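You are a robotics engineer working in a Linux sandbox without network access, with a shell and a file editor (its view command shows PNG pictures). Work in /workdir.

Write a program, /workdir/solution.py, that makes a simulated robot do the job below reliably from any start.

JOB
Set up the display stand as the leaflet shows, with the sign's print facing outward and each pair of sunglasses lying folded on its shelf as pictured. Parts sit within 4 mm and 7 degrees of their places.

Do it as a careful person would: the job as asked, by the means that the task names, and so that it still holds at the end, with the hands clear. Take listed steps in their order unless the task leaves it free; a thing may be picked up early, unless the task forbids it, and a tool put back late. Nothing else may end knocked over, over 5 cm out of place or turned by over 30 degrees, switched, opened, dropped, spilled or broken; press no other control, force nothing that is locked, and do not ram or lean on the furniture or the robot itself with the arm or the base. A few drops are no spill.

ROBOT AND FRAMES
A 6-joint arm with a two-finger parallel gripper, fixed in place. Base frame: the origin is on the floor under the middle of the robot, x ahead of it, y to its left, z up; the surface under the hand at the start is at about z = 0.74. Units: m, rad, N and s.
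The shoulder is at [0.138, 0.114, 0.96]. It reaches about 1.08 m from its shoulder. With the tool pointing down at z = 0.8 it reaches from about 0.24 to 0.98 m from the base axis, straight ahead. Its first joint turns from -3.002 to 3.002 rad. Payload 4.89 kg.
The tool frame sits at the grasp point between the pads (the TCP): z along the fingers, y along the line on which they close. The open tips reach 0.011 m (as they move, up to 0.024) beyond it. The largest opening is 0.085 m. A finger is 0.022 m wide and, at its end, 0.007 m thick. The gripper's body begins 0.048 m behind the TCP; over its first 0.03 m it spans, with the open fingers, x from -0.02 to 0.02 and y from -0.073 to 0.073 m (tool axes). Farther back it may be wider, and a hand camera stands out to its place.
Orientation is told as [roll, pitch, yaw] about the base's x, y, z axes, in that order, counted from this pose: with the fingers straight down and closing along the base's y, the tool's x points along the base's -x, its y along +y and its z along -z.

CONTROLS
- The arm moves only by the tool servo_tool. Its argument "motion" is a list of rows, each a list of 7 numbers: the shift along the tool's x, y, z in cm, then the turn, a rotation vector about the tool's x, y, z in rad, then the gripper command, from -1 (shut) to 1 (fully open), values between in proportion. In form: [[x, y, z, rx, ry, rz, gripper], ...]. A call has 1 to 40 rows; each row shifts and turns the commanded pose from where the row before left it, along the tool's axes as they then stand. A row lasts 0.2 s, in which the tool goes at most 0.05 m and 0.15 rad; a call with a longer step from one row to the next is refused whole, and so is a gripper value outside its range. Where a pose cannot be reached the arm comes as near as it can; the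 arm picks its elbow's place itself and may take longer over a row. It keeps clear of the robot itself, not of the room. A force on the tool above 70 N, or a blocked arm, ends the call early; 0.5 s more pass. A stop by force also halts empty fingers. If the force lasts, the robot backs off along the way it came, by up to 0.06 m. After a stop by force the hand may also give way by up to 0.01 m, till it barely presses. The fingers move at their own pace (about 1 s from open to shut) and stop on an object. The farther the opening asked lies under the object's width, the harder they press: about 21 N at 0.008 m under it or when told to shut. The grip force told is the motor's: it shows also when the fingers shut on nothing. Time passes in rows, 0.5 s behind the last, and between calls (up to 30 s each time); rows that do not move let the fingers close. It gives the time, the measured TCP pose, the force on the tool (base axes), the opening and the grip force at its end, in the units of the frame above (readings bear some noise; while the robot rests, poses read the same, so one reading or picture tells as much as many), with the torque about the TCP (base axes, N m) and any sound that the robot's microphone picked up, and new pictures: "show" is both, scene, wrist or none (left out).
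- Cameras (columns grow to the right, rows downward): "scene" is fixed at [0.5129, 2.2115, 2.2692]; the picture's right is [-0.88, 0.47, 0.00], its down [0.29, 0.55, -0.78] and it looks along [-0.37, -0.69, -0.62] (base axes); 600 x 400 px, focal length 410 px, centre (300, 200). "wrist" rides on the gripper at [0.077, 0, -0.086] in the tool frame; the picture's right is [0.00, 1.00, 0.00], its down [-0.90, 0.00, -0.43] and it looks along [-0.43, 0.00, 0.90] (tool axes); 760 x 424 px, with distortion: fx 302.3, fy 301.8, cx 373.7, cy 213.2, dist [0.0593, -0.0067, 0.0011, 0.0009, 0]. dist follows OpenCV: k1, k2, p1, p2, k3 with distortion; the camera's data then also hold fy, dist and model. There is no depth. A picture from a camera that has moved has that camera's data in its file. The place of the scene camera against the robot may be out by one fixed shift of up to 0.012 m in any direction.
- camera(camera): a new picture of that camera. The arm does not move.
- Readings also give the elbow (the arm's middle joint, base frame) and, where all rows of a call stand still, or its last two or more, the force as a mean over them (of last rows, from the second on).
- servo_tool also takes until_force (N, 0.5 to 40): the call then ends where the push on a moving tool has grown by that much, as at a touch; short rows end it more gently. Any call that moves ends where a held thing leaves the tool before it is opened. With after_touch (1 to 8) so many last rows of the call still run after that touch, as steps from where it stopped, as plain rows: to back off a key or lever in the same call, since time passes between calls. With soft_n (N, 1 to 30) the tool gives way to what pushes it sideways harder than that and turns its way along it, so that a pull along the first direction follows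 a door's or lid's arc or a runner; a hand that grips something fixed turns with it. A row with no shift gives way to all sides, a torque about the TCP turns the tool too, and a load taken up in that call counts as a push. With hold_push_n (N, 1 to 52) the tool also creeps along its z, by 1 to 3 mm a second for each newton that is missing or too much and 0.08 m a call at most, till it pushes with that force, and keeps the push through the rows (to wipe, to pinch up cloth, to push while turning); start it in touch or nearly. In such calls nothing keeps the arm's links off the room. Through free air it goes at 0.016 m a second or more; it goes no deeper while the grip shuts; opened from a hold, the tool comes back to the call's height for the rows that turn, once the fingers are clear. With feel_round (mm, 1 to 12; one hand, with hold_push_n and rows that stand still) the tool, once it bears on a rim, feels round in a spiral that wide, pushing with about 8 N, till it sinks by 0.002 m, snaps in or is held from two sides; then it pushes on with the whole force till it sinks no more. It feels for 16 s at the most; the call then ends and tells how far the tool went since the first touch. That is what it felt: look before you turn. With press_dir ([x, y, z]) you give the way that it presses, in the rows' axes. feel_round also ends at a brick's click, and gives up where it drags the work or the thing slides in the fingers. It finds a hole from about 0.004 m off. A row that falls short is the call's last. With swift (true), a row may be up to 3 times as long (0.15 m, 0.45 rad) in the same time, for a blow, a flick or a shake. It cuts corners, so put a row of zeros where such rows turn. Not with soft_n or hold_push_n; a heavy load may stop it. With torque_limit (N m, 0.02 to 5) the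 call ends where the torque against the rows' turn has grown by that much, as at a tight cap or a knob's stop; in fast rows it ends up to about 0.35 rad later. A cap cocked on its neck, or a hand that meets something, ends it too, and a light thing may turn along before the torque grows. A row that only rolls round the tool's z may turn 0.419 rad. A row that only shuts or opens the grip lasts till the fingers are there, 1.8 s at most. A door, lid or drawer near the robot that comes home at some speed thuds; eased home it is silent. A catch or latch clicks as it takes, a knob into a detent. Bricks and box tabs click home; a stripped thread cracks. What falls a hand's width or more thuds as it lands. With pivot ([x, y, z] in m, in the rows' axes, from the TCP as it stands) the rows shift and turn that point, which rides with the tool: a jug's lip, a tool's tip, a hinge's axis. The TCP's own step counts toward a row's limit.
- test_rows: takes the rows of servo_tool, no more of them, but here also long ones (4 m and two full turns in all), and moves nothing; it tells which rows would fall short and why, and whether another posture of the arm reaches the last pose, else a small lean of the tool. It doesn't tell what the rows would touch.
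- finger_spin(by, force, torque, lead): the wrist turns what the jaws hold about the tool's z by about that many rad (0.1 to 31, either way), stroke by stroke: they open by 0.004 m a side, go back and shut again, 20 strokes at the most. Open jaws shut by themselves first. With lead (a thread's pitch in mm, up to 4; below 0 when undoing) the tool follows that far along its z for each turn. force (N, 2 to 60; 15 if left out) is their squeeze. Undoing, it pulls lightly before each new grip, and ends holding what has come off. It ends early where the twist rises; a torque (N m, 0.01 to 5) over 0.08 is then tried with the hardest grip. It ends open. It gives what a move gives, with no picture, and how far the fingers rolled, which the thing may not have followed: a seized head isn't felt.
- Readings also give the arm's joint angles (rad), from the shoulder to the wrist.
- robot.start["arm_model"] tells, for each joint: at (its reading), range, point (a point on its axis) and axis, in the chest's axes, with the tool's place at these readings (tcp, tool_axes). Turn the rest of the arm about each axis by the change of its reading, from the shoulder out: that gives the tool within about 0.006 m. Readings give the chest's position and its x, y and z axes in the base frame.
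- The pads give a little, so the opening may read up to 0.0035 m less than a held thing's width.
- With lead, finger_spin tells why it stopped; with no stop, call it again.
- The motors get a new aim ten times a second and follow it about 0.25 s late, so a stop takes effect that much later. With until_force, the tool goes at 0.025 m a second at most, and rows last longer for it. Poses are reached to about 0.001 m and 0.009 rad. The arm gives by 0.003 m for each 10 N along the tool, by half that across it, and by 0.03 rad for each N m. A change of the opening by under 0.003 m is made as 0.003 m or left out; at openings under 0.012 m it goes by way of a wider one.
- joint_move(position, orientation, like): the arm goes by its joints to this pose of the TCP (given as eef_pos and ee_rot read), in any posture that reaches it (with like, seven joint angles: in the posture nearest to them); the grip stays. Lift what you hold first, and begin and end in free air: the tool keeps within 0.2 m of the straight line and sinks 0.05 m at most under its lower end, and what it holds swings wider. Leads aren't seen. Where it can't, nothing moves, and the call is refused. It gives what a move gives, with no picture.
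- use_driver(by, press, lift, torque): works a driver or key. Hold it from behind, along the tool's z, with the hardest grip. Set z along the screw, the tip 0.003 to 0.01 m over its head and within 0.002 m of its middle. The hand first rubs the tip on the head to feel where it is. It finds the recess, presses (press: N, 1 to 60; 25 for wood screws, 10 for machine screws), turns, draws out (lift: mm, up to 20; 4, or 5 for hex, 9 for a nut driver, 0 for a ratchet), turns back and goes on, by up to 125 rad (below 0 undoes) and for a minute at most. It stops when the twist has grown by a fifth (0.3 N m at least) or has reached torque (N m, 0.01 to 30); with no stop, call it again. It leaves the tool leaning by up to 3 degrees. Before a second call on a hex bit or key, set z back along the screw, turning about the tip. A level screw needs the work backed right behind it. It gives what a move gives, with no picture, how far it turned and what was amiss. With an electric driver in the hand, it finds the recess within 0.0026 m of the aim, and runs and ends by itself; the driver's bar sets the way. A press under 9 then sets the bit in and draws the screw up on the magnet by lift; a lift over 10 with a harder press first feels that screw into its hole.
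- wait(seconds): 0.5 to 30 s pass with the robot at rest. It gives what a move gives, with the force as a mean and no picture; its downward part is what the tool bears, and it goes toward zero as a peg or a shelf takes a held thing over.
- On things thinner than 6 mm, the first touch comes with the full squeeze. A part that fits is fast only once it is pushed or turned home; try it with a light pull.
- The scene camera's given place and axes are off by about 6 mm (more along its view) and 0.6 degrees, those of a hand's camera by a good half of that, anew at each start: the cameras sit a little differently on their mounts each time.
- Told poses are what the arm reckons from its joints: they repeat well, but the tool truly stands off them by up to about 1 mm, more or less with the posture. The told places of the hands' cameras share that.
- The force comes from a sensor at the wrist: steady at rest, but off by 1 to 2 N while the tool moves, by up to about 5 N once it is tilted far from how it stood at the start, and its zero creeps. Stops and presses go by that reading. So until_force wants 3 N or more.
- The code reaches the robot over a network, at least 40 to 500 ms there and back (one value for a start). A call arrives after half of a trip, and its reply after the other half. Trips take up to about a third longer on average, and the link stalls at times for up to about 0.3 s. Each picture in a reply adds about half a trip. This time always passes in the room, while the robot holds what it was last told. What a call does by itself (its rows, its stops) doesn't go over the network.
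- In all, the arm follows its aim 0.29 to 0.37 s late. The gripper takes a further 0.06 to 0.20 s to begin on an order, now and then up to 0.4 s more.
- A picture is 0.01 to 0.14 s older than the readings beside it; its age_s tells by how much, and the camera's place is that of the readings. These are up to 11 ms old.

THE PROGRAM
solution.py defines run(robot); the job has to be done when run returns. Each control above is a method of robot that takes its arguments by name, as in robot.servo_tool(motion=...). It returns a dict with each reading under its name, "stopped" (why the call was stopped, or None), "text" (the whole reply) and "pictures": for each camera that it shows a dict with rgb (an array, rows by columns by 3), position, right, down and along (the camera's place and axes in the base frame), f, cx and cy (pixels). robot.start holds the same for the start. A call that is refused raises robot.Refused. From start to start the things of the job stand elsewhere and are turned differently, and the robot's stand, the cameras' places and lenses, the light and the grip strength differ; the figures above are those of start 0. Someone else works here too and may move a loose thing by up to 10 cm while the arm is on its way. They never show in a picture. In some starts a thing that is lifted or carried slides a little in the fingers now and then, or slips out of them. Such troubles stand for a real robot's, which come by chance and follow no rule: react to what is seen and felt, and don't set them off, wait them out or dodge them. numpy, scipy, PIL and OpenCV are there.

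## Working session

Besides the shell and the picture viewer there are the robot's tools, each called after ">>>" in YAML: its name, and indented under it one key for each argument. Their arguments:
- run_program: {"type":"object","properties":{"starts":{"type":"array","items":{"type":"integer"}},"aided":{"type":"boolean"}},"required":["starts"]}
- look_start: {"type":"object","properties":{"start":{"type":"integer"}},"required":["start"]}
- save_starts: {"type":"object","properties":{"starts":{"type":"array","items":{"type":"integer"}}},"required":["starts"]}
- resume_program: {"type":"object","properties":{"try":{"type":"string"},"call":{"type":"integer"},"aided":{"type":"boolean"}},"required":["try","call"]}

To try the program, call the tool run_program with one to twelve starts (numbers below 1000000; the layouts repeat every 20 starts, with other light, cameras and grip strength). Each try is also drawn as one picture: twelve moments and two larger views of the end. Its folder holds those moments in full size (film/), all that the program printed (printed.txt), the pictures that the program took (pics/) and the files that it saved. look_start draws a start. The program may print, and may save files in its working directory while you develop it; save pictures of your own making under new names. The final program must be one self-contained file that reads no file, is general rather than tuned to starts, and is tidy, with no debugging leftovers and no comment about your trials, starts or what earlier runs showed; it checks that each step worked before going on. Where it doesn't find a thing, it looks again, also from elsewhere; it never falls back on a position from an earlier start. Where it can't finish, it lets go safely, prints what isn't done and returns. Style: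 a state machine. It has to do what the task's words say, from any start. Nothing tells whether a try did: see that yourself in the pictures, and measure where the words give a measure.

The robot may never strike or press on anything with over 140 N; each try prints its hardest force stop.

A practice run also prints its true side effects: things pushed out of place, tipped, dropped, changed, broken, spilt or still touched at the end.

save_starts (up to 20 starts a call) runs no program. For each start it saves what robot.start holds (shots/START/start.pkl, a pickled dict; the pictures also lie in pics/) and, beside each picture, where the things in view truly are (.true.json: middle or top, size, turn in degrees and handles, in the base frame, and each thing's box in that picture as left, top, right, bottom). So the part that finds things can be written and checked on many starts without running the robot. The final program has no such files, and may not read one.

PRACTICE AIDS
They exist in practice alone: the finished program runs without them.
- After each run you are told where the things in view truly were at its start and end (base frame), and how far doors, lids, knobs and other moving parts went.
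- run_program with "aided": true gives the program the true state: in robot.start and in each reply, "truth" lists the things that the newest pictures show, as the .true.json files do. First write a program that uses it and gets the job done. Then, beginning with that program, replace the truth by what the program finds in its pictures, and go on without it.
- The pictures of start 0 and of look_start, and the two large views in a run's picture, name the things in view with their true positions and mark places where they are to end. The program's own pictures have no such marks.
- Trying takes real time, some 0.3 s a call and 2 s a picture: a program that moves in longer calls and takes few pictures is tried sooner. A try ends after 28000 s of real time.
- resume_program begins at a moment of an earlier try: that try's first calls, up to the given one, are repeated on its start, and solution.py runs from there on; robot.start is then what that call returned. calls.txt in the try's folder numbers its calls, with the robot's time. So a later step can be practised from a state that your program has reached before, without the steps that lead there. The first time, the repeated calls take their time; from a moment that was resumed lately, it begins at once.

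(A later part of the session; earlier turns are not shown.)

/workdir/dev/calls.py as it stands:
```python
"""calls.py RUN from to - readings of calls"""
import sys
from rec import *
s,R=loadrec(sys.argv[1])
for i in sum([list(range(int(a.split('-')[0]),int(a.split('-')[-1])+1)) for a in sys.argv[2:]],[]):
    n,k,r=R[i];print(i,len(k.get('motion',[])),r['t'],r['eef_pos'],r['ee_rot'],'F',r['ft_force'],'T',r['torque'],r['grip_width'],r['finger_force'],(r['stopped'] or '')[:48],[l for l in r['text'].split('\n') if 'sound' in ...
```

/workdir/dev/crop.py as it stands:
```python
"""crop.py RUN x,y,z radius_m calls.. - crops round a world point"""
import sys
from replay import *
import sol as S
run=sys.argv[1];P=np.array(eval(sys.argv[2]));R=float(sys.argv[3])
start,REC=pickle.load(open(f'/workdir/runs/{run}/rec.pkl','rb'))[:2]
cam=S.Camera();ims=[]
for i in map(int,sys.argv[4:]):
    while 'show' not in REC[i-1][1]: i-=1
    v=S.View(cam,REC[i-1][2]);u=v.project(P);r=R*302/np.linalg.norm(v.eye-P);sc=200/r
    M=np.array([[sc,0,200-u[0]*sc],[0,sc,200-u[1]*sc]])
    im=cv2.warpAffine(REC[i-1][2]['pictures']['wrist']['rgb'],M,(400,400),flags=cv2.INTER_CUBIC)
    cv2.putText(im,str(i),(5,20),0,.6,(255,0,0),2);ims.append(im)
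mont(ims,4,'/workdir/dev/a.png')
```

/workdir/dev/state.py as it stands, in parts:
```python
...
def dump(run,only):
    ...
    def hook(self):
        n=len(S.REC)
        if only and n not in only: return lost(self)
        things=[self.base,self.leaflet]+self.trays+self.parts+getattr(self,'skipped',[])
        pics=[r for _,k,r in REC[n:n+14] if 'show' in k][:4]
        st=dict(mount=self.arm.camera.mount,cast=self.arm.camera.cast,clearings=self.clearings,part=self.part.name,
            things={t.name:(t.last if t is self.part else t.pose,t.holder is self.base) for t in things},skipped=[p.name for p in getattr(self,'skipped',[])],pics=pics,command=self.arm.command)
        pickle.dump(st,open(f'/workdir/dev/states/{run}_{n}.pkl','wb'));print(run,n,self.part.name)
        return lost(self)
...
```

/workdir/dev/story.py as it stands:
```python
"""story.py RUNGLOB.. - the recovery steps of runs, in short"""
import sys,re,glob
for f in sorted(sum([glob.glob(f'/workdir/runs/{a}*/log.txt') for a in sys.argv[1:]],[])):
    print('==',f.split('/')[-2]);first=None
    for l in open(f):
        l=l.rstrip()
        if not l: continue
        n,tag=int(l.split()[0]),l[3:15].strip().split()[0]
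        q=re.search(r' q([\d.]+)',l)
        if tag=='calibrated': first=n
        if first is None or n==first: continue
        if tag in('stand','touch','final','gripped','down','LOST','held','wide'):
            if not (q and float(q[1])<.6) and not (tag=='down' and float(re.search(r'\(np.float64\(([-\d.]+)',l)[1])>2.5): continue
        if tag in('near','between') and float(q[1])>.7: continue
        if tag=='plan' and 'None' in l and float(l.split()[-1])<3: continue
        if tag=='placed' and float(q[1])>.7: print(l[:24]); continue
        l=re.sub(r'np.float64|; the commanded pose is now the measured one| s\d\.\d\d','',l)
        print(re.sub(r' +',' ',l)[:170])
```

>>> run_program:
  starts: [50,51,52,53,54,56]
  aided: true

```text
start 50: the program ran to its end; ended at 1559 s after 663 calls; force stops 0; side effects: none; picture: runs/043_start50/film.png
truly, at the start (base frame, m): walnut display base middle [0.427, -0.332, 0.754], turned -59.0 degrees; short brass post middle [0.658, -0.015, 0.77], turned -135.0 degrees; white display shelf middle [0.57, -0.103, 0.756], turned -135.0 degrees; yellow sunglasses middle [0.32, -0.584, 0.763], turned -136.0 degrees; medium brass post middle [0.717, -0.074, 0.787], turned -135.0 degrees; white display shelf middle [0.629, -0.162, 0.756], turned -135.0 degrees; teal sunglasses middle [0.263, -0.525, 0.765], turned -136.0 degrees; tall brass post middle [0.776, -0.132, 0.805], turned -135.0 degrees; white display shelf middle [0.687, -0.221, 0.756], turned -135.0 degrees; pink sunglasses middle [0.204, -0.465, 0.763], turned -136.0 degrees; black name sign middle [0.175, -0.61, 0.776], turned 134.0 degrees; post tray middle [0.65, -0.141, 0.751], turned -135.0 degrees; display leaflet middle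 [0.702, -0.513, 0.873], turned -121.0 degrees
truly, at the end (base frame, m): walnut display base middle [0.426, -0.331, 0.754], turned -59.0 degrees; white display shelf middle [0.447, -0.253, 0.864], turned 120.0 degrees; yellow sunglasses middle [0.363, -0.297, 0.825], turned -51.0 degrees; white display shelf middle [0.458, -0.378, 0.829], turned 121.0 degrees; teal sunglasses middle [0.454, -0.38, 0.857], turned -59.0 degrees; tall brass post middle [0.447, -0.254, 0.808], turned -60.0 degrees; white display shelf middle [0.355, -0.309, 0.794], turned 121.0 degrees; pink sunglasses middle [0.443, -0.256, 0.89], turned -60.0 degrees; black name sign middle [0.406, -0.419, 0.779], turned -59.0 degrees; pink sunglasses inner arm middle [0.451, -0.248, 0.88], turned to -0.0 degrees (shut 0.0, open 86.0); pink sunglasses outer arm middle [0.453, -0.253, 0.875], turned to 0.7 degrees (shut 0.0, open 86.0); teal sunglasses inner arm middle [0.459, -0.369, 0.844], turned to -0.0 degrees (shut 0.0, open 86.0); teal sunglasses outer arm middle [0.466, -0.382, 0.84], turned to -0.0 degrees (shut 0.0, open 86.0); yellow sunglasses inner arm middle [0.359, -0.297, 0.81], turned to 0.1 degrees (shut 0.0, open 86.0); yellow sunglasses outer arm middle [0.359, -0.305, 0.808], turned to 1.2 degrees (shut 0.0, open 86.0); post tray middle [0.65, -0.141, 0.751], turned -135.0 degrees
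truly, parts that move: teal sunglasses outer arm turns from 0 (shut) to 86 (open) degrees: -0 at the start, -0 to 3.4 on the way, -0 at the end; pink sunglasses outer arm turns from 0 (shut) to 86 (open) degrees: 0.7 at the start, 0 to 0.9 on the way, 0.7 at the end; teal sunglasses inner arm turns from 0 (shut) to 86 (open) degrees: -0 at the start, -0 to -0 on the way, -0 at the end; yellow sunglasses outer arm turns from 0 (shut) to 86 (open) degrees: 0.7 at the start, 0.6 to 1.2 on the way, 1.2 at the end; pink sunglasses inner arm turns from 0 (shut) to 86 (open) degrees: -0 at the start, -0 to 0.1 on the way, -0 at the end; brown sample box right lid wing turns from 90 (shut) to 0 (open) degrees: 0 at the start, 0 to 0 on the way, 0 at the end; brown sample box lid turns from 90 (shut) to 0 (open) degrees: 0 at the start, 0 to 0 on the way, 0 at the end; brown sample box back wall turns from 90 (shut) to 0 (open) degrees: -0 at the start, -0 to -0 on the way, -0 at the end

start 51: the program ran to its end; ended at 1218 s after 467 calls; force stops 0; side effects: none; picture: runs/043_start51/film.png
truly, at the start (base frame, m): walnut display base middle [0.524, -0.307, 0.754], turned 28.0 degrees; white display shelf middle [0.677, -0.064, 0.756], turned -137.0 degrees; yellow sunglasses middle [0.405, -0.577, 0.763], turned -138.0 degrees; medium brass post middle [0.825, -0.04, 0.787], turned -137.0 degrees; white display shelf middle [0.733, -0.125, 0.756], turned -137.0 degrees; teal sunglasses middle [0.351, -0.514, 0.765], turned -139.0 degrees; tall brass post middle [0.881, -0.1, 0.805], turned -137.0 degrees; white display shelf middle [0.79, -0.186, 0.756], turned -137.0 degrees; pink sunglasses middle [0.296, -0.451, 0.763], turned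 -138.0 degrees; black name sign middle [0.259, -0.595, 0.776], turned 131.0 degrees; pink sunglasses inner arm middle [0.305, -0.457, 0.752], turned to -0.0 degrees (shut 0.0, open 86.0); sample tray middle [0.328, -0.534, 0.749], turned -139.0 degrees; teal sunglasses inner arm middle [0.363, -0.517, 0.752], turned to -0.0 degrees (shut 0.0, open 86.0); teal sunglasses outer arm middle [0.351, -0.527, 0.748], turned to -0.0 degrees (shut 0.0, open 86.0); yellow sunglasses inner arm middle [0.414, -0.582, 0.752], turned to -0.0 degrees (shut 0.0, open 86.0); yellow sunglasses outer arm middle [0.409, -0.586, 0.748], turned to 0.7 degrees (shut 0.0, open 86.0)
truly, at the end (base frame, m): walnut display base middle [0.553, -0.371, 0.754], turned 32.0 degrees; short brass post middle [0.531, -0.443, 0.773], turned -148.0 degrees; white display shelf middle [0.558, -0.414, 0.783], turned -154.0 degrees; yellow sunglasses middle [0.405, -0.577, 0.763], turned -138.0 degrees; white display shelf middle [0.598, -0.338, 0.829], turned -148.0 degrees; teal sunglasses middle [0.601, -0.342, 0.857], turned 32.0 degrees; white display shelf middle [0.474, -0.35, 0.864], turned -149.0 degrees; pink sunglasses middle [0.288, -0.523, 0.765], turned -158.0 degrees; black name sign middle [0.642, -0.389, 0.779], turned 32.0 degrees; teal sunglasses inner arm middle [0.589, -0.337, 0.844], turned to -0.0 degrees (shut 0.0, open 86.0); teal sunglasses outer arm middle [0.603, -0.33, 0.84], turned to -0.0 degrees (shut 0.0, open 86.0); display leaflet middle [0.754, -0.498, 0.873], turned -130.0 degrees; post tray middle [0.755, -0.104, 0.751], turned -137.0 degrees; yellow sunglasses outer arm middle [0.409, -0.586, 0.748], turned to 0.7 degrees (shut 0.0, open 86.0); sample tray middle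 [0.328, -0.534, 0.749], turned -139.0 degrees
truly, parts that move: pink sunglasses inner arm turns from 0 (shut) to 86 (open) degrees: -0 at the start, -0 to 0.3 on the way, 0.3 at the end; teal sunglasses inner arm turns from 0 (shut) to 86 (open) degrees: -0 at the start, -0 to 0.3 on the way, -0 at the end; teal sunglasses outer arm turns from 0 (shut) to 86 (open) degrees: -0 at the start, -0 to 0.3 on the way, -0 at the end; yellow sunglasses inner arm turns from 0 (shut) to 86 (open) degrees: -0 at the start, -0 to -0 on the way, -0 at the end; yellow sunglasses outer arm turns from 0 (shut) to 86 (open) degrees: 0.7 at the start, 0.7 to 0.7 on the way, 0.7 at the end; pink sunglasses outer arm turns from 0 (shut) to 86 (open) degrees: 0.7 at the start, 0.7 to 4.9 on the way, 4.9 at the end

start 52: the program ran to its end; ended at 1765 s after 669 calls; force stops 0; side effects: none; picture: runs/043_start52/film.png
truly, at the start (base frame, m): walnut display base middle [0.521, -0.24, 0.754], turned -31.0 degrees; short brass post middle [0.694, 0.091, 0.77], turned -135.0 degrees; white display shelf middle [0.605, 0.003, 0.756], turned -135.0 degrees; yellow sunglasses middle [0.344, -0.484, 0.763], turned -140.0 degrees; medium brass post middle [0.752, 0.033, 0.787], turned -135.0 degrees; white display shelf middle [0.664, -0.056, 0.756], turned -135.0 degrees; teal sunglasses middle [0.293, -0.42, 0.765], turned -141.0 degrees; tall brass post middle [0.811, -0.026, 0.805], turned -135.0 degrees; white display shelf middle [0.723, -0.115, 0.756], turned -135.0 degrees; pink sunglasses middle [0.239, -0.356, 0.763], turned -140.0 degrees; black name sign middle [0.198, -0.497, 0.776], turned 129.0 degrees; display leaflet middle [0.652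, -0.475, 0.873], turned -138.0 degrees; yellow sunglasses inner arm middle [0.354, -0.49, 0.752], turned to -0.0 degrees (shut 0.0, open 86.0); teal sunglasses inner arm middle [0.305, -0.423, 0.752], turned to -0.0 degrees (shut 0.0, open 86.0); teal sunglasses outer arm middle [0.293, -0.433, 0.748], turned to -0.0 degrees (shut 0.0, open 86.0); sample tray middle [0.269, -0.439, 0.749], turned -141.0 degrees
truly, at the end (base frame, m): walnut display base middle [0.52, -0.239, 0.754], turned -31.0 degrees; white display shelf middle [0.618, -0.015, 0.756], turned -124.0 degrees; medium brass post middle [0.702, -0.104, 0.751], turned 152.0 degrees; white display shelf middle [0.674, -0.04, 0.759], turned 6.0 degrees; teal sunglasses middle [0.293, -0.42, 0.765], turned -141.0 degrees; tall brass post middle [0.503, -0.161, 0.808], turned -121.0 degrees; white display shelf middle [0.446, -0.253, 0.794], turned 149.0 degrees; pink sunglasses middle [0.239, -0.356, 0.763], turned -140.0 degrees; black name sign middle [0.364, -0.636, 0.771], turned -40.0 degrees; display leaflet middle [0.652, -0.475, 0.873], turned -138.0 degrees; post tray middle [0.685, -0.035, 0.751], turned -135.0 degrees
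truly, parts that move: yellow sunglasses inner arm turns from 0 (shut) to 86 (open) degrees: -0 at the start, -0 to 0.7 on the way, 0.7 at the end; teal sunglasses inner arm turns from 0 (shut) to 86 (open) degrees: -0 at the start, -0 to -0 on the way, -0 at the end; teal sunglasses outer arm turns from 0 (shut) to 86 (open) degrees: -0 at the start, -0 to -0 on the way, -0 at the end; pink sunglasses inner arm turns from 0 (shut) to 86 (open) degrees: -0 at the start, -0 to -0 on the way, -0 at the end; pink sunglasses outer arm turns from 0 (shut) to 86 (open) degrees: 0.7 at the start, 0.7 to 0.7 on the way, 0.7 at the end; yellow sunglasses outer arm turns from 0 (shut) to 86 (open) degrees: 0.7 at the start, 0.6 to 6.6 on the way, 6.6 at the end

start 53: the program ran to its end; ended at 1421 s after 537 calls; force stops 0; side effects: none; picture: runs/043_start53/film.png
truly, at the start (base frame, m): walnut display base middle [0.485, -0.348, 0.754], turned 138.0 degrees; white display shelf middle [0.605, -0.068, 0.756], turned -135.0 degrees; yellow sunglasses middle [0.347, -0.558, 0.763], turned -132.0 degrees; medium brass post middle [0.752, -0.038, 0.787], turned -135.0 degrees; white display shelf middle [0.634, -0.14, 0.756], turned 43.0 degrees; teal sunglasses middle [0.287, -0.502, 0.765], turned -133.0 degrees; tall brass post middle [0.811, -0.097, 0.805], turned -135.0 degrees; white display shelf middle [0.723, -0.185, 0.756], turned -135.0 degrees; pink sunglasses middle [0.226, -0.445, 0.763], turned -132.0 degrees; black name sign middle [0.204, -0.591, 0.776], turned 137.0 degrees; teal sunglasses inner arm middle [0.3, -0.503, 0.752], turned to -0.0 degrees (shut 0.0, open 86.0); teal sunglasses outer arm middle [0.289, -0.514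, 0.748], turned to -0.0 degrees (shut 0.0, open 86.0); sample tray middle [0.267, -0.524, 0.749], turned -133.0 degrees; yellow sunglasses inner arm middle [0.357, -0.562, 0.752], turned to -0.0 degrees (shut 0.0, open 86.0); yellow sunglasses outer arm middle [0.352, -0.567, 0.748], turned to 0.7 degrees (shut 0.0, open 86.0)
truly, at the end (base frame, m): walnut display base middle [0.483, -0.35, 0.754], turned 138.0 degrees; white display shelf middle [0.439, -0.316, 0.829], turned 138.0 degrees; yellow sunglasses middle [0.562, -0.346, 0.82], turned 138.0 degrees; medium brass post middle [0.439, -0.316, 0.79], turned -132.0 degrees; white display shelf middle [0.559, -0.349, 0.794], turned -42.0 degrees; teal sunglasses middle [0.443, -0.313, 0.857], turned 139.0 degrees; tall brass post middle [0.487, -0.43, 0.808], turned -41.0 degrees; white display shelf middle [0.487, -0.43, 0.864], turned 139.0 degrees; pink sunglasses middle [0.491, -0.428, 0.89], turned 139.0 degrees; black name sign middle [0.475, -0.26, 0.779], turned 138.0 degrees; teal sunglasses inner arm middle [0.442, -0.325, 0.844], turned to -0.0 degrees (shut 0.0, open 86.0); pink sunglasses inner arm middle [0.487, -0.437, 0.879], turned to -0.0 degrees (shut 0.0, open 86.0); pink sunglasses outer arm middle [0.482, -0.433, 0.875], turned to 0.7 degrees (shut 0.0, open 86.0); teal sunglasses outer arm middle [0.43, -0.315, 0.84], turned to -0.0 degrees (shut 0.0, open 86.0); yellow sunglasses inner arm middle [0.558, -0.356, 0.809], turned to -0.0 degrees (shut 0.0, open 86.0); post tray middle [0.633, -0.158, 0.751], turned -130.0 degrees
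truly, parts that move: teal sunglasses inner arm turns from 0 (shut) to 86 (open) degrees: -0 at the start, -0 to 0.3 on the way, -0 at the end; teal sunglasses outer arm turns from 0 (shut) to 86 (open) degrees: -0 at the start, -0 to 0.3 on the way, -0 at the end; yellow sunglasses inner arm turns from 0 (shut) to 86 (open) degrees: -0 at the start, -0 to 0.2 on the way, -0 at the end; yellow sunglasses outer arm turns from 0 (shut) to 86 (open) degrees: 0.7 at the start, 0.7 to 0.7 on the way, 0.7 at the end; pink sunglasses inner arm turns from 0 (shut) to 86 (open) degrees: -0 at the start, -0 to 0.1 on the way, -0 at the end; pink sunglasses outer arm turns from 0 (shut) to 86 (open) degrees: 0.7 at the start, 0.7 to 0.7 on the way, 0.7 at the end

start 54: the program ran to its end; ended at 671 s after 281 calls; force stops 0; side effects: none; picture: runs/043_start54/film.png
truly, at the start (base frame, m): walnut display base middle [0.381, -0.319, 0.754], turned -129.0 degrees; short brass post middle [0.588, -0.002, 0.77], turned -135.0 degrees; white display shelf middle [0.5, -0.09, 0.756], turned -135.0 degrees; yellow sunglasses middle [0.221, -0.603, 0.763], turned -146.0 degrees; medium brass post middle [0.647, -0.06, 0.787], turned -135.0 degrees; white display shelf middle [0.559, -0.149, 0.756], turned -135.0 degrees; teal sunglasses middle [0.176, -0.534, 0.765], turned -147.0 degrees; tall brass post middle [0.706, -0.119, 0.805], turned -135.0 degrees; white display shelf middle [0.618, -0.207, 0.756], turned -135.0 degrees; pink sunglasses middle [0.13, -0.464, 0.763], turned -146.0 degrees; black name sign middle [0.074, -0.601, 0.776], turned 123.0 degrees; post tray middle [0.58, -0.127, 0.751], turned -135.0 degrees
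truly, at the end (base frame, m): walnut display base middle [0.381, -0.319, 0.754], turned -129.0 degrees; short brass post middle [0.469, -0.229, 0.746], turned 140.0 degrees; white display shelf middle [0.349, -0.364, 0.829], turned 51.0 degrees; yellow sunglasses middle [0.221, -0.603, 0.763], turned -146.0 degrees; white display shelf middle [0.462, -0.312, 0.864], turned 51.0 degrees; teal sunglasses middle [0.344, -0.363, 0.857], turned -129.0 degrees; tall brass post middle [0.462, -0.312, 0.808], turned -129.0 degrees; white display shelf middle [0.618, -0.207, 0.756], turned -135.0 degrees; pink sunglasses middle [0.457, -0.309, 0.89], turned -130.0 degrees; black name sign middle [0.292, -0.33, 0.779], turned -129.0 degrees; pink sunglasses outer arm middle [0.463, -0.318, 0.875], turned to 0.7 degrees (shut 0.0, open 86.0); teal sunglasses inner arm middle [0.356, -0.363, 0.844], turned to -0.0 degrees (shut 0.0, open 86.0); teal sunglasses outer arm middle [0.346, -0.375, 0.84], turned to -0.0 degrees (shut 0.0, open 86.0); display leaflet middle [0.599, -0.515, 0.873], turned -131.0 degrees; post tray middle [0.58, -0.127, 0.751], turned -135.0 degrees
truly, parts that move: teal sunglasses inner arm turns from 0 (shut) to 86 (open) degrees: -0 at the start, -0 to 0.3 on the way, -0 at the end; pink sunglasses inner arm turns from 0 (shut) to 86 (open) degrees: -0 at the start, -0 to 0.1 on the way, -0 at the end; teal sunglasses outer arm turns from 0 (shut) to 86 (open) degrees: -0 at the start, -0 to 8.1 on the way, -0 at the end; yellow sunglasses outer arm turns from 0 (shut) to 86 (open) degrees: 0.7 at the start, 0.7 to 0.7 on the way, 0.7 at the end; pink sunglasses outer arm turns from 0 (shut) to 86 (open) degrees: 0.7 at the start, 0.1 to 1.1 on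 the way, 0.7 at the end; yellow sunglasses inner arm turns from 0 (shut) to 86 (open) degrees: -0 at the start, -0 to -0 on the way, -0 at the end

start 56: the program ran to its end; ended at 1238 s after 517 calls; force stops 0; side effects: none; picture: runs/043_start56/film.png
truly, at the start (base frame, m): walnut display base middle [0.479, -0.316, 0.754], turned 94.0 degrees; short brass post middle [0.694, 0.02, 0.77], turned -135.0 degrees; white display shelf middle [0.605, -0.068, 0.756], turned -135.0 degrees; yellow sunglasses middle [0.354, -0.553, 0.763], turned -135.0 degrees; medium brass post middle [0.752, -0.038, 0.787], turned -135.0 degrees; white display shelf middle [0.664, -0.127, 0.756], turned -135.0 degrees; teal sunglasses middle [0.296, -0.494, 0.765], turned -135.0 degrees; tall brass post middle [0.811, -0.097, 0.805], turned -135.0 degrees; white display shelf middle [0.728, -0.174, 0.756], turned 38.0 degrees; pink sunglasses middle [0.237, -0.435, 0.763], turned -135.0 degrees; black name sign middle [0.21, -0.581, 0.776], turned 135.0 degrees; post tray middle [0.685, -0.106, 0.751], turned -135.0 degrees
truly, at the end (base frame, m): walnut display base middle [0.499, -0.292, 0.754], turned 93.0 degrees; white display shelf middle [0.463, -0.318, 0.783], turned 127.0 degrees; yellow sunglasses middle [0.558, -0.345, 0.82], turned 93.0 degrees; white display shelf middle [0.552, -0.345, 0.794], turned 94.0 degrees; teal sunglasses middle [0.498, -0.236, 0.857], turned 93.0 degrees; tall brass post middle [0.444, -0.351, 0.808], turned -87.0 degrees; white display shelf middle [0.492, -0.236, 0.829], turned -87.0 degrees; pink sunglasses middle [0.237, -0.435, 0.763], turned -135.0 degrees; black name sign middle [0.558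, -0.223, 0.779], turned 93.0 degrees; teal sunglasses inner arm middle [0.488, -0.244, 0.844], turned to -0.0 degrees (shut 0.0, open 86.0); yellow sunglasses inner arm middle [0.548, -0.349, 0.809], turned to -0.0 degrees (shut 0.0, open 86.0); post tray middle [0.685, -0.105, 0.751], turned -135.0 degrees; display leaflet middle [0.617, -0.581, 0.873], turned -138.0 degrees
truly, parts that move: teal sunglasses inner arm turns from 0 (shut) to 86 (open) degrees: -0 at the start, -0 to 0.3 on the way, -0 at the end; pink sunglasses inner arm turns from 0 (shut) to 86 (open) degrees: -0 at the start, -0 to -0 on the way, -0 at the end; teal sunglasses outer arm turns from 0 (shut) to 86 (open) degrees: -0 at the start, -0 to 0.3 on the way, -0 at the end; yellow sunglasses outer arm turns from 0 (shut) to 86 (open) degrees: 0.7 at the start, 0.7 to 1.2 on the way, 0.7 at the end; pink sunglasses outer arm turns from 0 (shut) to 86 (open) degrees: 0.7 at the start, 0.7 to 0.7 on the way, 0.7 at the end; yellow sunglasses inner arm turns from 0 (shut) to 86 (open) degrees: -0 at the start, -0 to 0.1 on the way, -0 at the end
```

```bash
cd /workdir; python3 dev/story.py 043_start50 043_start51 | cut -c1-140 | grep -v -E 'placed     |landed|landing' | tail -130
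```

```text
== 043_start50
 63 DROP at row 11 of 18 [0.5341, -0.3067, 0.8692]
 73 found medium po q0.87 at [ 0.5553 -0.3074 0.7605] yaw -56.5 E[-0.9 -0.6 0.1] -1 t68 merit 0.78 slant 66
 73 plan medium po 0 0.3
 97 found medium po q0.89 at [0.7649 0.1052 0.7835] yaw -3.6 E[-0. -0.8 1.5] 6 t0 merit 0.74 slant 0
134 DROP at row 5 of 16 [0.6526, -0.1844, 0.9045]
144 found tall post q0.83 at [ 0.6332 -0.2121 0.7527] yaw 127.6 E[ 0.9 1.7 -2.9] -30 t90 merit 0.56 slant 90
144 plan tall post 0 37.1
144 blocker sh-tall p
168 found sh-tall p q0.95 at [0.768 0.1042 0.7533] yaw -0.3 E[-1. 0.2 2.3] -0 t0 merit 0.89 slant 0
168 plan tall post 90 16.3
168 blocker sh-short
192 found sh-short q0.94 at [ 0.496 -0.5198 0.7532] yaw 120.5 E[0.7 0.8 2.2] -1 t0 merit 0.80 slant 0
192 plan tall post 0 1.1
216 found tall post q0.76 at [ 0.623 -0.3602 0.7995] yaw 47.6 E[-0.8 0.7 -0.5] 8 t180 merit 0.60 slant 0
272 DROP at row 6 of 17 [0.4658, -0.4753, 0.8628]
282 found sh-short q0.90 at [ 0.4728 -0.5141 0.7537] yaw 109.7 E[0.5 1.1 0.6] -0 t10 merit 0.84 slant 11
350 DROP at row 19 of 24 [0.3406, -0.293, 0.8775]
360 found yellow su q0.66 at [ 0.3635 -0.2962 0.8227] yaw 129.6 E[ 0.3 -1.7 -1.8] -179 t56 merit 0.49 slant 23
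360 plan yellow su 0 7.5
363 near yellow su q0.61 d[0.1 0.4 0.4] r[1.3 0.6 0.6] E[ 0.5 -1.9 -1.3] -179 t56
365 near yellow su q0.54 d[-0.1 -0.3 0.3] r[-0.3 -1.9 -0.8] E[ 0.4 -1.5 -1.1] -180 t56
375 found yellow su q0.65 at [ 0.3631 -0.2961 0.8231] yaw 129.3 E[ 0.7 -1.4 -1.5] -180 t56 merit 0.48 slant 23
375 plan yellow su 0 7.5
378 near yellow su q0.59 d[0.4 0.5 0.1] r[1.3 0.8 0.6] E[ 0.7 -2. -1.2] -179 t56
388 found yellow su q0.65 at [ 0.3635 -0.2963 0.8223] yaw 129.6 E[ 0.2 -1.9 -2.2] -179 t56 merit 0.48 slant 23
388 plan yellow su 0 7.5
391 near yellow su q0.61 d[0.2 0.7 0.3] r[1. 0.4 0.5] E[ 0.6 -2.3 -1.7] -179 t56
393 near yellow su q0.58 d[-0.4 -0.3 1.4] r[-0.3 -1.4 -0.8] E[ 0.6 -1.3 -0.6] -180 t56
403 found yellow su q0.64 at [ 0.3632 -0.296 0.8228] yaw 129.5 E[ 0.7 -1.6 -1.7] -180 t56 merit 0.48 slant 23
403 plan yellow su 0 7.5
406 near yellow su q0.61 d[0.2 0.5 0.3] r[1.4 0.9 0.5] E[ 0.9 -1.9 -1.2] -179 t56
408 near yellow su q0.56 d[-0. -0.3 0.4] r[-0.4 -1.6 -0.7] E[ 0.7 -1.5 -0.9] -180 t56
418 found yellow su q0.64 at [ 0.3632 -0.296 0.8231] yaw 129.4 E[ 0.7 -1.5 -1.4] -180 t56 merit 0.48 slant 23
418 plan yellow su 0 7.5
421 near yellow su q0.59 d[0.2 0.4 0.4] r[1.3 0.9 0.6] E[ 0.8 -1.8 -0.9] -179 t56
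431 found yellow su q0.65 at [ 0.3635 -0.2962 0.8224] yaw 129.7 E[ 0.3 -1.8 -2. ] -179 t56 merit 0.49 slant 23
431 plan yellow su 0 7.5
434 near yellow su q0.63 d[0.1 1. 0.2] r[1.1 0.6 0.4] E[ 0.9 -2.4 -1.6] -179 t56
436 near yellow su q0.58 d[-0.4 -0.3 1.8] r[-0.2 -1.1 -0.7] E[ 1.1 -1.2 -0.2] -180 t56
446 found yellow su q0.62 at [ 0.3636 -0.2965 0.8224] yaw 129.6 E[ 0. -1.8 -2.1] -179 t56 merit 0.46 slant 23
446 plan yellow su 0 7.5
449 near yellow su q0.65 d[0.1 0.8 0.4] r[0.8 0.3 0.4] E[ 0.6 -2.2 -1.5] -179 t56
451 near yellow su q0.57 d[-0.4 -0.2 1.1] r[-0.1 -1.4 -0.8] E[ 0.7 -1.4 -0.7] -180 t56
461 found yellow su q0.64 at [ 0.363 -0.296 0.823] yaw 129.5 E[ 0.8 -1.3 -1.6] -180 t56 merit 0.48 slant 23
461 plan yellow su 0 7.5
464 near yellow su q0.59 d[0.5 0.5 0.2] r[1.3 0.6 0.5] E[ 0.8 -1.9 -1.1] -179 t56
474 found yellow su q0.65 at [ 0.363 -0.2961 0.823 ] yaw 129.4 E[ 0.7 -1.3 -1.6] -180 t56 merit 0.48 slant 23
474 plan yellow su 0 7.5
477 near yellow su q0.63 d[0.6 0.6 0. ] r[1.4 0.9 0.6] E[ 0.7 -2.1 -1.3] -179 t56
479 near yellow su q0.59 d[-0.3 -0.3 1.1] r[-0.3 -1.3 -0.7] E[ 0.7 -1.3 -0.4] -180 t56
489 found yellow su q0.67 at [ 0.3635 -0.2966 0.8222] yaw 129.5 E[ 0.1 -1.7 -2.3] -180 t56 merit 0.49 slant 23
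489 plan yellow su 0 7.5
492 near yellow su q0.61 d[0.3 1. 0.1] r[1.1 0.6 0.7] E[ 0.6 -2.5 -1.9] -179 t56
494 near yellow su q0.59 d[-0.5 -0.3 1.9] r[-0.3 -1.2 -0.8] E[ 0.7 -1.2 -0.3] -180 t56
496 between yellow su q0.56 d[ 0. 0. -0.1] r[ 0.1 -0.2 -0. ] E[ 0.7 -1.3 -0.5] -180 t56
497 plan yellow su 0 12.6
499 near yellow su q0.64 d[ 0.3 -0.8 0.6] r[-2.8 -1. -1.1] E[-0.1 -0.7 0.1] 179 t56
501 near yellow su q0.61 d[ 0.1 0.3 -1.1] r[ 1.1 -0.6 1. ] E[ 0.1 -1.4 -0.8] -180 t56
503 between yellow su q0.59 d[ 0.1 -0.1 0.2] r[0.2 0. 0. ] E[-0. -1.3 -0.6] -180 t56
504 plan yellow su 0 28.2
504 GAVE UP yellow sunglasses {'approach': 13, 'drop': 1, 'bring': 1, 'seek': 11, 'clear': 1, 'hemmed in': 1}
518 DROP at row 13 of 25 [0.3914, -0.4713, 0.9223]
528 found teal sung q0.83 at [ 0.3158 -0.5 0.7527] yaw -58.3 E[-0.7 1.2 -0.3] -0 t161 merit 0.57 slant 161
528 plan teal sung 0 1.5
542 laid teal sung
554 found teal sung q0.97 at [0.767 0.1098 0.7587] yaw -164.4 E[ 0. 0.2 -1.3] -0 t0 merit 0.85 slant 0
586 DROP at row 2 of 20 [0.2303, -0.4394, 0.8801]
596 found pink sung q0.95 at [ 0.2707 -0.4908 0.7488] yaw -121.6 E[-0.9 0.5 1.5] -1 t162 merit 0.75 slant 161
596 plan pink sung 0 2.9
610 laid pink sung
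622 found pink sung q0.96 at [0.7794 0.0795 0.7599] yaw -153.8 E[0.7 0.1 0.2] 0 t83 merit 0.78 slant 84
622 plan pink sung -88 10.1
625 nudged pink sung
635 found pink sung q0.98 at [0.7536 0.1337 0.7569] yaw -154.3 E[ 0.5 0.1 -1.1] -0 t1 merit 0.87 slant 0
== 043_start51
104 DROP at row 29 of 40 [0.5128, -0.3899, 0.872]
114 found sign q0.91 at [ 0.5339 -0.4668 0.743 ] yaw 27.2 E[ 0.9 -1. -0.2] 0 t90 merit 0.71 slant 90
114 plan sign -90 5.8
138 found sign q0.88 at [ 0.5441 -0.4955 0.7418] yaw -40.2 E[1.1 0.2 0.4] -0 t90 merit 0.61 slant 90
138 plan sign 0 2.4
162 found sign q0.95 at [ 0.5434 -0.4958 0.7717] yaw -20.2 E[0.3 0.4 0.7] -0 t0 merit 0.78 slant 0
196 DROP at row 19 of 26 [0.5119, -0.3702, 0.8842]
206 found sh-short q0.98 at [ 0.5235 -0.341 0.7834] yaw -152.5 E[-0.4 0.4 0.1] 0 t47 merit 0.87 slant 45
206 plan sh-short None inf
209 nudged sh-short
219 found sh-short q0.99 at [ 0.5279 -0.3496 0.7832] yaw -153.4 E[-0.1 -0.1 0.4] -0 t47 merit 0.87 slant 45
219 plan sh-short None inf
222 nudged sh-short
232 found sh-short q0.99 at [ 0.5298 -0.354 0.7831] yaw -155.8 E[-0.8 0.3 -0.1] 0 t47 merit 0.88 slant 45
232 plan sh-short None inf
235 nudged sh-short
245 found sh-short q0.98 at [ 0.5345 -0.3629 0.7833] yaw -155.8 E[-0.5 0.3 0.1] 0 t47 merit 0.88 slant 45
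245 plan sh-short None inf
248 nudged sh-short
258 found sh-short q1.00 at [ 0.538 -0.3699 0.7831] yaw -155.5 E[ 0. -0. 0.1] -0 t47 merit 0.90 slant 45
258 plan sh-short None inf
261 nudged sh-short
271 found sh-short q1.00 at [ 0.5401 -0.3746 0.7834] yaw -156.0 E[-1.2 0.3 0.2] -0 t47 merit 0.90 slant 45
271 plan sh-short None inf
274 nudged sh-short
284 found sh-short q0.99 at [ 0.5435 -0.384 0.7834] yaw -155.5 E[-0.5 0.4 0.2] -0 t47 merit 0.90 slant 45
284 plan sh-short None inf
287 nudged sh-short
297 found sh-short q1.00 at [ 0.5476 -0.392 0.7834] yaw -155.3 E[-0.6 0.4 0.1] -0 t47 merit 0.91 slant 45
297 plan sh-short None inf
300 nudged sh-short
310 found sh-short q0.97 at [ 0.5521 -0.4006 0.7836] yaw -155.3 E[-1.2 0.4 0.4] -0 t47 merit 0.89 slant 45
310 plan sh-short None inf
313 nudged sh-short
323 found sh-short q0.99 at [ 0.5545 -0.4062 0.7837] yaw -154.8 E[-0.4 0.8 0.3] 0 t47 merit 0.90 slant 45
323 plan sh-short None inf
326 nudged sh-short
326 GAVE UP shelf for the short post {'approach': 11, 'drop': 1, 'bring': 1, 'seek': 11}
340 DROP at row 1 of 17 [0.7331, -0.124, 0.8482]
350 found sh-medium q0.98 at [ 0.7328 -0.1248 0.7567] yaw 41.8 E[-0. 0.3 0.7] -0 t0 merit 0.92 slant 0
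420 DROP at row 3 of 34 [0.2682, -0.4753, 0.9052]
458 GAVE UP pink sunglasses {'approach': 1, 'drop': 1, 'bring': 1, 'seek': 1, 'survey': 3}
```

```bash
cd /workdir; python3 dev/story.py 043_start52 043_start54 043_start56 | cut -c1-130 | grep -v -E 'placed     |landed|landing| near ' | awk '{k=$2" "$3" "$4; c[k]++; if (c[k]<=5 || $2=="DROP" || $2=="GAVE") print}' | tail -120
```

```text
== 043_start52
 62 DROP at row 5 of 16 [0.6879, -0.0857, 0.8704]
 72 found sh-short q0.77 at [ 0.7417 -0.1453 0.756 ] yaw 45.6 E[ 0.3 -0.7 -0. ] -0 t0 merit 0.72 slant 0
 72 found sh-tall p q0.65 at [ 0.6878 -0.0849 0.7553] yaw 44.9 E[-0.8 -0.5 -7.7] -0 t163 merit 0.60 slant 0
 72 found medium po q0.86 at [ 0.7013 -0.101 0.757 ] yaw -27.4 E[-1.6 5.9 -1.7] -0 t90 merit 0.45 slant 92
 72 plan medium po 180 36.8
 72 blocker sh-tall p
 85 found sh-tall p q0.94 at [ 0.6872 -0.0841 0.7631] yaw 45.0 E[-0.6 -0.4 -0.2] -0 t163 merit 0.84 slant 164
 85 found medium po q0.82 at [ 0.7012 -0.1014 0.753 ] yaw 153.2 E[1.4 2. 1. ] 0 t90 merit 0.40 slant 92
 85 plan medium po 180 45.5
 85 blocker sh-tall p
 85 plan sh-tall p 180 6.1
 90 plan medium po 180 44.8
 90 blocker sh-tall p
 90 plan sh-tall p None 3.3
 93 plan medium po 180 43.3
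 93 blocker sh-tall p
 93 plan sh-tall p 180 6.1
 98 plan medium po 180 42.2
136 GAVE UP medium post {'approach': 6, 'drop': 1, 'bring': 1, 'seek': 2, 'clear': 5, 'hemmed in': 1, 'survey': 3}
171 DROP at row 24 of 30 [0.5254, -0.3277, 0.8523]
181 found sign q0.87 at [ 0.5037 -0.4208 0.741 ] yaw -150.0 E[ 0.7 -1. -0.5] 180 t90 merit 0.61 slant 90
181 plan sign 90 7.0
205 found sign q0.88 at [ 0.3479 -0.7158 0.7411] yaw 79.7 E[ 0.1 -0.9 -0.1] -0 t90 merit 0.68 slant 90
205 plan sign 180 2.8
231 found sign q0.89 at [ 0.3642 -0.6366 0.7704] yaw -40.0 E[0.6 0.3 0.6] 0 t180 merit 0.70 slant 180
231 plan sign -90 57.9
240 found sign q0.92 at [ 0.3643 -0.6366 0.77 ] yaw -40.1 E[0.6 0.3 1. ] -0 t180 merit 0.73 slant 180
240 plan sign -90 57.8
249 found sign q0.89 at [ 0.3642 -0.6365 0.77 ] yaw -40.0 E[0.5 0.2 1. ] -0 t180 merit 0.69 slant 180
249 plan sign -90 58.0
258 found sign q0.91 at [ 0.3641 -0.6365 0.7703] yaw -39.9 E[0.4 0.3 0.7] 0 t180 merit 0.72 slant 180
258 plan sign -90 58.0
267 found sign q0.91 at [ 0.3643 -0.6367 0.7699] yaw -40.0 E[0.7 0.4 1.1] 0 t180 merit 0.72 slant 180
267 plan sign -90 57.8
267 GAVE UP sign {'approach': 8, 'drop': 1, 'bring': 1, 'seek': 7, 'put aside': 2, 'clear': 5, 'hemmed in': 5}
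285 plan sh-tall p 180 6.1
293 plan sh-tall p 180 6.1
300 between sh-tall p q0.69 d[-0.3 0.3 0.1] r[-0.6 -0.9 0.2] E[-0.6 2. 0.2] -0 t164
325 found sh-tall p q0.89 at [0.8123 0.2113 0.7396] yaw -59.8 E[ 0.2 0.7 -11.5] 0 t180 merit 0.81 slant 9
334 found sh-tall p q0.89 at [0.8135 0.2118 0.7509] yaw -59.9 E[ 0.4 -0.3 0.1] 0 t180 merit 0.81 slant 180
347 laid sh-tall p
359 found sh-tall p q0.93 at [0.8119 0.2118 0.7532] yaw -0.0 E[-0.1 -0.2 2.2] -0 t0 merit 0.85 slant 0
373 DROP at row 18 of 27 [0.6156, -0.0415, 0.9206]
399 between sh-tall p q0.67 d[0. 0. 0.1] r[0.1 0.1 0.1] E[ 1.3 -1. 0.7] -1 t5
400 GAVE UP shelf for the tall post {'approach': 14, 'seek': 6, 'put aside': 2, 'clear': 2, 'hemmed in': 2, 'drop': 1, 'bring': 1}
414 DROP at row 11 of 22 [0.398, -0.3612, 0.858]
424 found yellow su q0.94 at [ 0.4301 -0.3924 0.7658] yaw -83.7 E[-0.5 -0.8 0.2] 0 t90 merit 0.55 slant 89
424 plan yellow su -88 6.0
448 found yellow su q0.81 at [ 0.296 -0.731 0.76 ] yaw -114.3 E[-0.5 -0. -1.3] -0 t83 merit 0.54 slant 88
448 plan yellow su -88 10.1
472 found yellow su q0.78 at [ 0.2961 -0.7298 0.759 ] yaw -114.7 E[ 0.2 1. -0.9] 0 t83 merit 0.52 slant 88
472 plan yellow su -88 14.1
496 found yellow su q0.72 at [ 0.2965 -0.7295 0.7593] yaw -114.1 E[ 0.1 0.6 -1.6] -0 t83 merit 0.45 slant 88
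496 plan yellow su -88 14.1
520 found yellow su q0.72 at [ 0.2955 -0.7296 0.76 ] yaw -114.9 E[-0.1 -0. -0.6] 0 t83 merit 0.43 slant 88
520 plan yellow su -88 14.1
576 between yellow su q0.70 d[0. 0.2 1. ] r[-0.1 -0.2 0.1] E[-0.6 -0.9 0.2] -0 t83
626 between yellow su q0.70 d[0.1 0.2 0.9] r[-0.5 -0.3 0.2] E[-0.4 -1.3 0.1] -0 t83
651 between yellow su q0.67 d[0.1 0.1 0.4] r[-0.7 -0.3 0.1] E[-0.3 -1.2 0. ] -0 t83
659 GAVE UP yellow sunglasses {'approach': 11, 'drop': 1, 'bring': 1, 'seek': 11, 'put aside': 10}
== 043_start54
 41 DROP at row 11 of 15 [0.4065, -0.2324, 0.8446]
 51 found short pos q0.68 at [ 0.4687 -0.2282 0.7477] yaw 50.8 E[ 0.4 1.7 -0.8] 1 t90 merit 0.46 slant 91
 51 plan short pos 0 38.2
 60 found short pos q0.78 at [ 0.4696 -0.2295 0.7462] yaw 50.5 E[-0. 0.2 0.8] 1 t90 merit 0.66 slant 90
 60 plan short pos 0 39.9
 69 found short pos q0.74 at [ 0.4697 -0.2299 0.7462] yaw 50.6 E[-0.2 0.2 1.1] 1 t90 merit 0.64 slant 90
 69 plan short pos 0 39.8
 78 found short pos q0.76 at [ 0.4698 -0.2294 0.7462] yaw 50.7 E[0.2 0.2 0.8] 1 t90 merit 0.64 slant 92
 78 plan short pos 0 39.0
 87 found short pos q0.76 at [ 0.4693 -0.2296 0.7463] yaw 50.7 E[-0.3 0.3 0.6] 1 t90 merit 0.64 slant 90
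 87 plan short pos 0 39.9
 87 GAVE UP short post {'approach': 6, 'drop': 1, 'bring': 1, 'seek': 5, 'clear': 5, 'hemmed in': 5}
101 DROP at row 5 of 19 [0.5581, -0.1586, 0.8695]
111 found medium po q0.95 at [ 0.5718 -0.1508 0.7698] yaw 143.7 E[-0.3 -0.2 -0.8] 1 t90 merit 0.69 slant 90
135 found medium po q0.95 at [0.8028 0.0526 0.7835] yaw -5.7 E[-0.2 -0.5 1.5] 4 t180 merit 0.78 slant 0
249 down teal sung ((5.1), [0.3, 0.4, 2.3], True)
250 down teal sung ((4.6), [-0.5, -0.5, 1.0], True)
== 043_start56
 41 DROP at row 13 of 19 [0.5632, -0.308, 0.8449]
 51 blocker sh-short
 75 found sh-short q0.90 at [0.8036 0.1368 0.7535] yaw 0.4 E[-0.4 -0.2 2.5] 0 t0 merit 0.84 slant 0
123 DROP at row 3 of 17 [0.6922, -0.089, 0.87]
133 found medium po q0.83 at [ 0.7315 -0.0562 0.7871] yaw 36.5 E[0.9 0.3 0.1] -6 t0 merit 0.70 slant 0
168 DROP at row 17 of 21 [0.4481, -0.3759, 0.904]
178 found tall post q0.74 at [ 0.4342 -0.3596 0.7765] yaw 105.9 E[-0.2 2.5 2.2] -21 t90 merit 0.59 slant 90
178 plan tall post 180 0.3
189 !! None REACH
203 found tall post q0.87 at [ 0.4511 -0.1385 0.8003] yaw 58.1 E[0.5 0.2 0.3] 5 t0 merit 0.72 slant 0
259 DROP at row 20 of 28 [0.5976, -0.2599, 0.8538]
269 found sh-short q0.83 at [ 0.621 -0.2127 0.7633] yaw 121.5 E[ 0.3 -0.2 1.3] 1 t0 merit 0.71 slant 0
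299 !! stopped in row 6: the held thing left the tool
309 found sh-medium q0.89 at [ 0.7296 -0.1751 0.7568] yaw 36.1 E[-0.3 0.2 0.8] 0 t0 merit 0.83 slant 0
341 DROP at row 23 of 27 [0.4365, -0.3723, 0.9219]
354 nudged sh-tall p
367 nudged sh-tall p
380 nudged sh-tall p
393 nudged sh-tall p
406 nudged sh-tall p
471 GAVE UP shelf for the tall post {'approach': 11, 'drop': 1, 'bring': 1, 'seek': 11}
```

```bash
cd /workdir
python3 - <<'EOF'
import subprocess,cv2,numpy as np
rows=[]
for args in (["043_start51","0.5235,-0.341,0.785","0.13","200","204"],["043_start56","0.45,-0.34,0.785","0.13","345","349"],["043_start54","0.469,-0.229,0.75","0.1","45","49"],["043_start50","0.363,-0.297,0.82","0.11","354","358"],["043_start51","0.288,-0.523,0.765","0.12","424","428"],["043_start52","0.69,-0.09,0.76","0.12","66","70"]):
    subprocess.run(["python3","dev/crop.py"]+args);rows.append(cv2.imread('/workdir/dev/a.png')[:400,:800])
cv2.imwrite('/workdir/dev/b.png',cv2.resize(np.vstack([np.hstack(rows[i:i+2]) for i in (0,2,4)]),None,fx=.88,fy=.88))
EOF
```

```text
(no output)
```

View /workdir/dev/b.png

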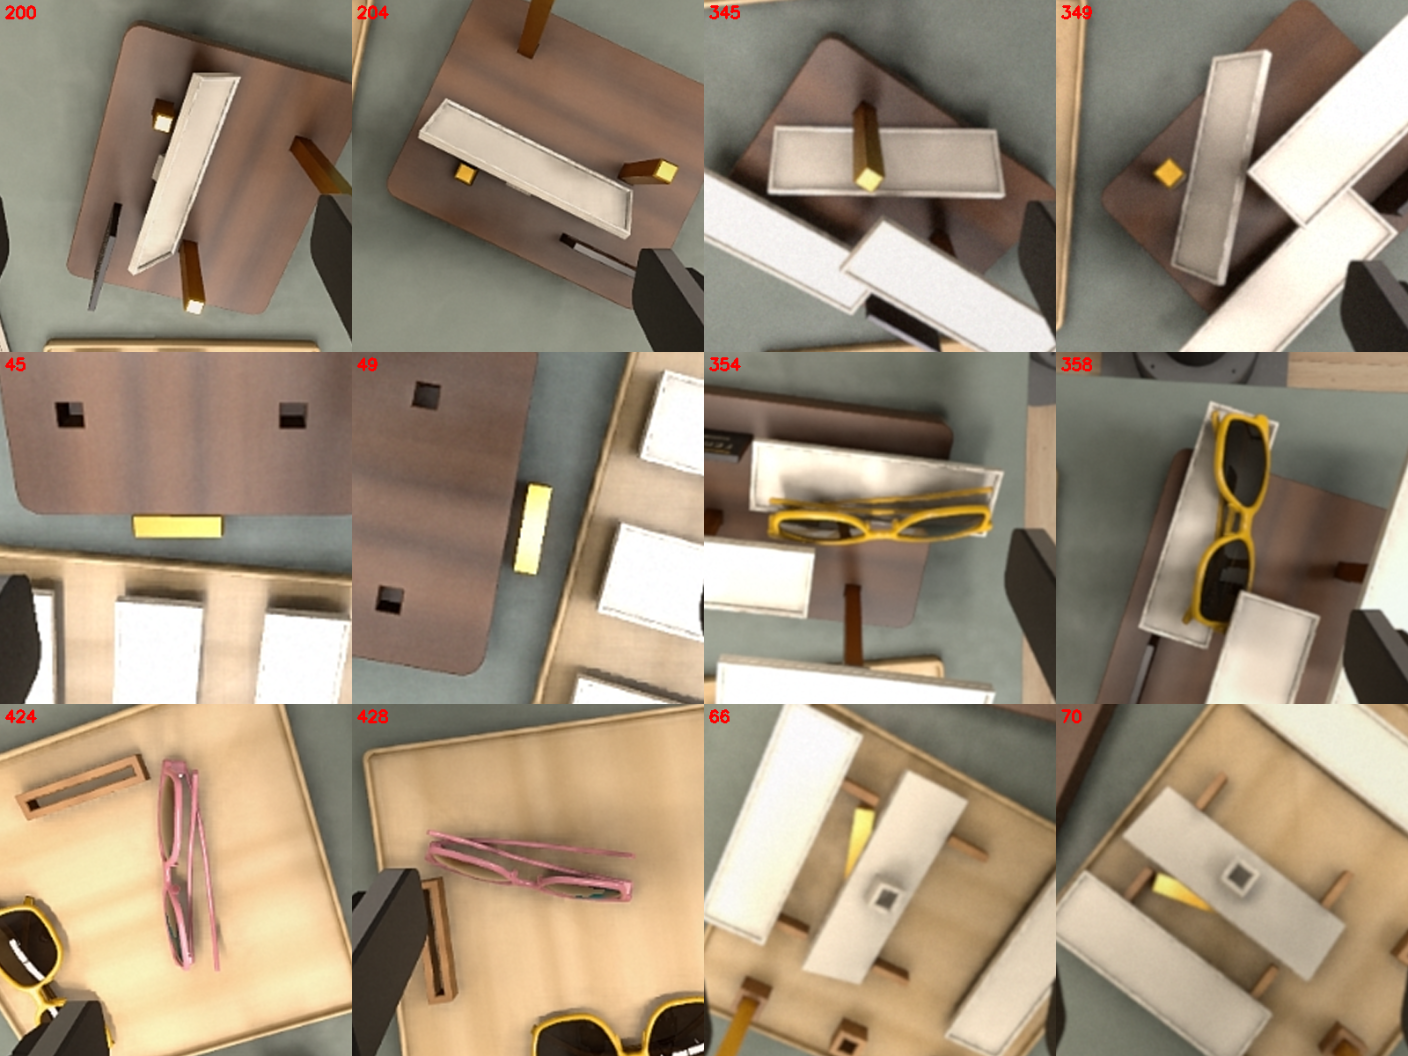

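```bash
cd /workdir && sed -i "s/        if only and n not in only: return lost(self)/        if only and n>max(only): raise StopIteration\n        if only and n not in only: return lost(self)/; s/print(run,n,self.part.name)/print(run,n,self.part.name,flush=True)\n        if only and n==max(only): raise StopIteration/" dev/state.py && grep -E '^(21[5-9]|22[0-3]) ' runs/043_start52/log.txt | cut -c1-120; python3 dev/calls.py 043_start52 219-224 | cut -c1-100; (nohup sh -c 'for a in 043_start54:41 043_start51:196,420 043_start50:350 043_start52:62,75,220,221,222 043_start56:341; do python3 dev/state.py $a; done' > dev/o1.txt 2>&1 &); cat dev/mc.py | head -50
```

```text
216 landing    sign     (array([ 0.364, -0.636,  0.771]), 180, 1)
219 landed     sign     (np.float64(0.3), [0.2, 0.6, 0.0])
219 21 560.3 [0.3537, -0.6493, 0.7766] [0.0, -0.695, 0.871] F [0.2, 0.6, 0.0] T [0.09, -0.09, -0.05]
220 1 561.8 [0.3536, -0.6493, 0.7766] [0.0, -0.695, 0.871] F [0.1, 0.7, -0.5] T [0.06, -0.06, -0.03]
221 6 563.8 [0.3535, -0.6492, 0.827] [0.0, -0.695, 0.871] F [0.1, 1.1, -1.3] T [0.08, -0.11, -0.08] 
222 5 565.6 [0.3534, -0.6492, 0.8667] [0.0, -0.695, 0.871] F [-0.1, 0.9, -1.7] T [0.13, -0.16, -0.08
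223 1 566.7 [0.3534, -0.6491, 0.8665] [0.0, -0.695, 0.871] F [0.1, 0.8, -1.4] T [0.12, -0.13, -0.06]
224 16 570.7 [0.3185, -0.6526, 0.9741] [-0.002, 0.054, 0.346] F [0.0, -0.5, -0.3] T [0.07, 0.02, 0.0
"""mc.py KIND N - share of random landing poses for which a grip is planned"""
import sys,glob,pickle,types,collections,time,numpy as np
S=types.ModuleType('S');exec(open('/workdir/dev/sol.py').read()+'\ndef note(*a,**k): pass',S.__dict__)
np.set_printoptions(suppress=True,precision=3)
class R: start=dict(eef_pos=[.4,0,1.],ee_rot=[0,0,0],grip_width=.085)
def layout(f):
    st=pickle.load(open(f,'rb'));job=S.Job(R());job.arm.walls=st['walls'];job.clearings=st['clearings']
    for t in [job.base,job.leaflet]+job.trays+job.parts: t.put(st['things'][t.name])
    return job
def cases(kind,N):
    rng=np.random.default_rng(1)
    for f in sorted(glob.glob('/workdir/dev/layouts/*.pkl')):
        job=layout(f)
        for part in job.parts:
            job.part=part;home=part.pose
            if type(part).__name__==kind:
                solids=job.solids(part);skin=np.concatenate([b.skin(.005) for b in part.boxes])
                for way in [part,*part.falls]:
                    for _ in range(N):
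                        s=rng.uniform();mid=home[:3,3]*(1-s)+part.seat()[:3,3]*s
                        for k in range(200):
                            p=mid+rng.normal(0,.03+.0003*k,3)
                            tops=[b.corners()[:,2].max() for b in job.base.solids()+[t.solids()[0] for t in job.trays] if b.column().distance(np.array([*p[:2],.74]))<0]
                            pose=S.shifted(S.frame(rot=S.turn(z=rng.uniform(0,6.283)))@part.lying(max(tops+[.74]),1,5,way.lean)[0],p*[1,1,0])
                            if S.clearance(S.carry(pose,skin),solids)>-.001 and min([1]+[b.column().distance(S.carry(pose,skin)).min() for s in job.shelves if s.holder for b in s.solids()])>-.006: break
                        else: continue
                        part.put(pose);yield f[-11:-4],job,part,way
            part.put(part.seat(),job.base)
if __name__=='__main__':
    D=collections.defaultdict(list);t=time.time();bad=[]
    for f,job,part,way in cases(sys.argv[1],int(sys.argv[2])):
        c,g,_=job.plan(part,part.pose);roll=round(S.rotvec(way.lean)[0]/S.DEG);D[roll].append(c)
        if c>20: bad.append((f,part.name,roll,part.pose,c))
    for k,v in D.items(): v=np.array(v);print(sys.argv[1],k,len(v),'>20: %.2f  >12: %.2f  >8: %.2f'%((v>20).mean(),(v>12).mean(),(v>8).mean()))
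    print('%.0fs'%(time.time()-t));pickle.dump(bad,open(f'/tmp/bad_{sys.argv[1]}.pkl','wb'))
```

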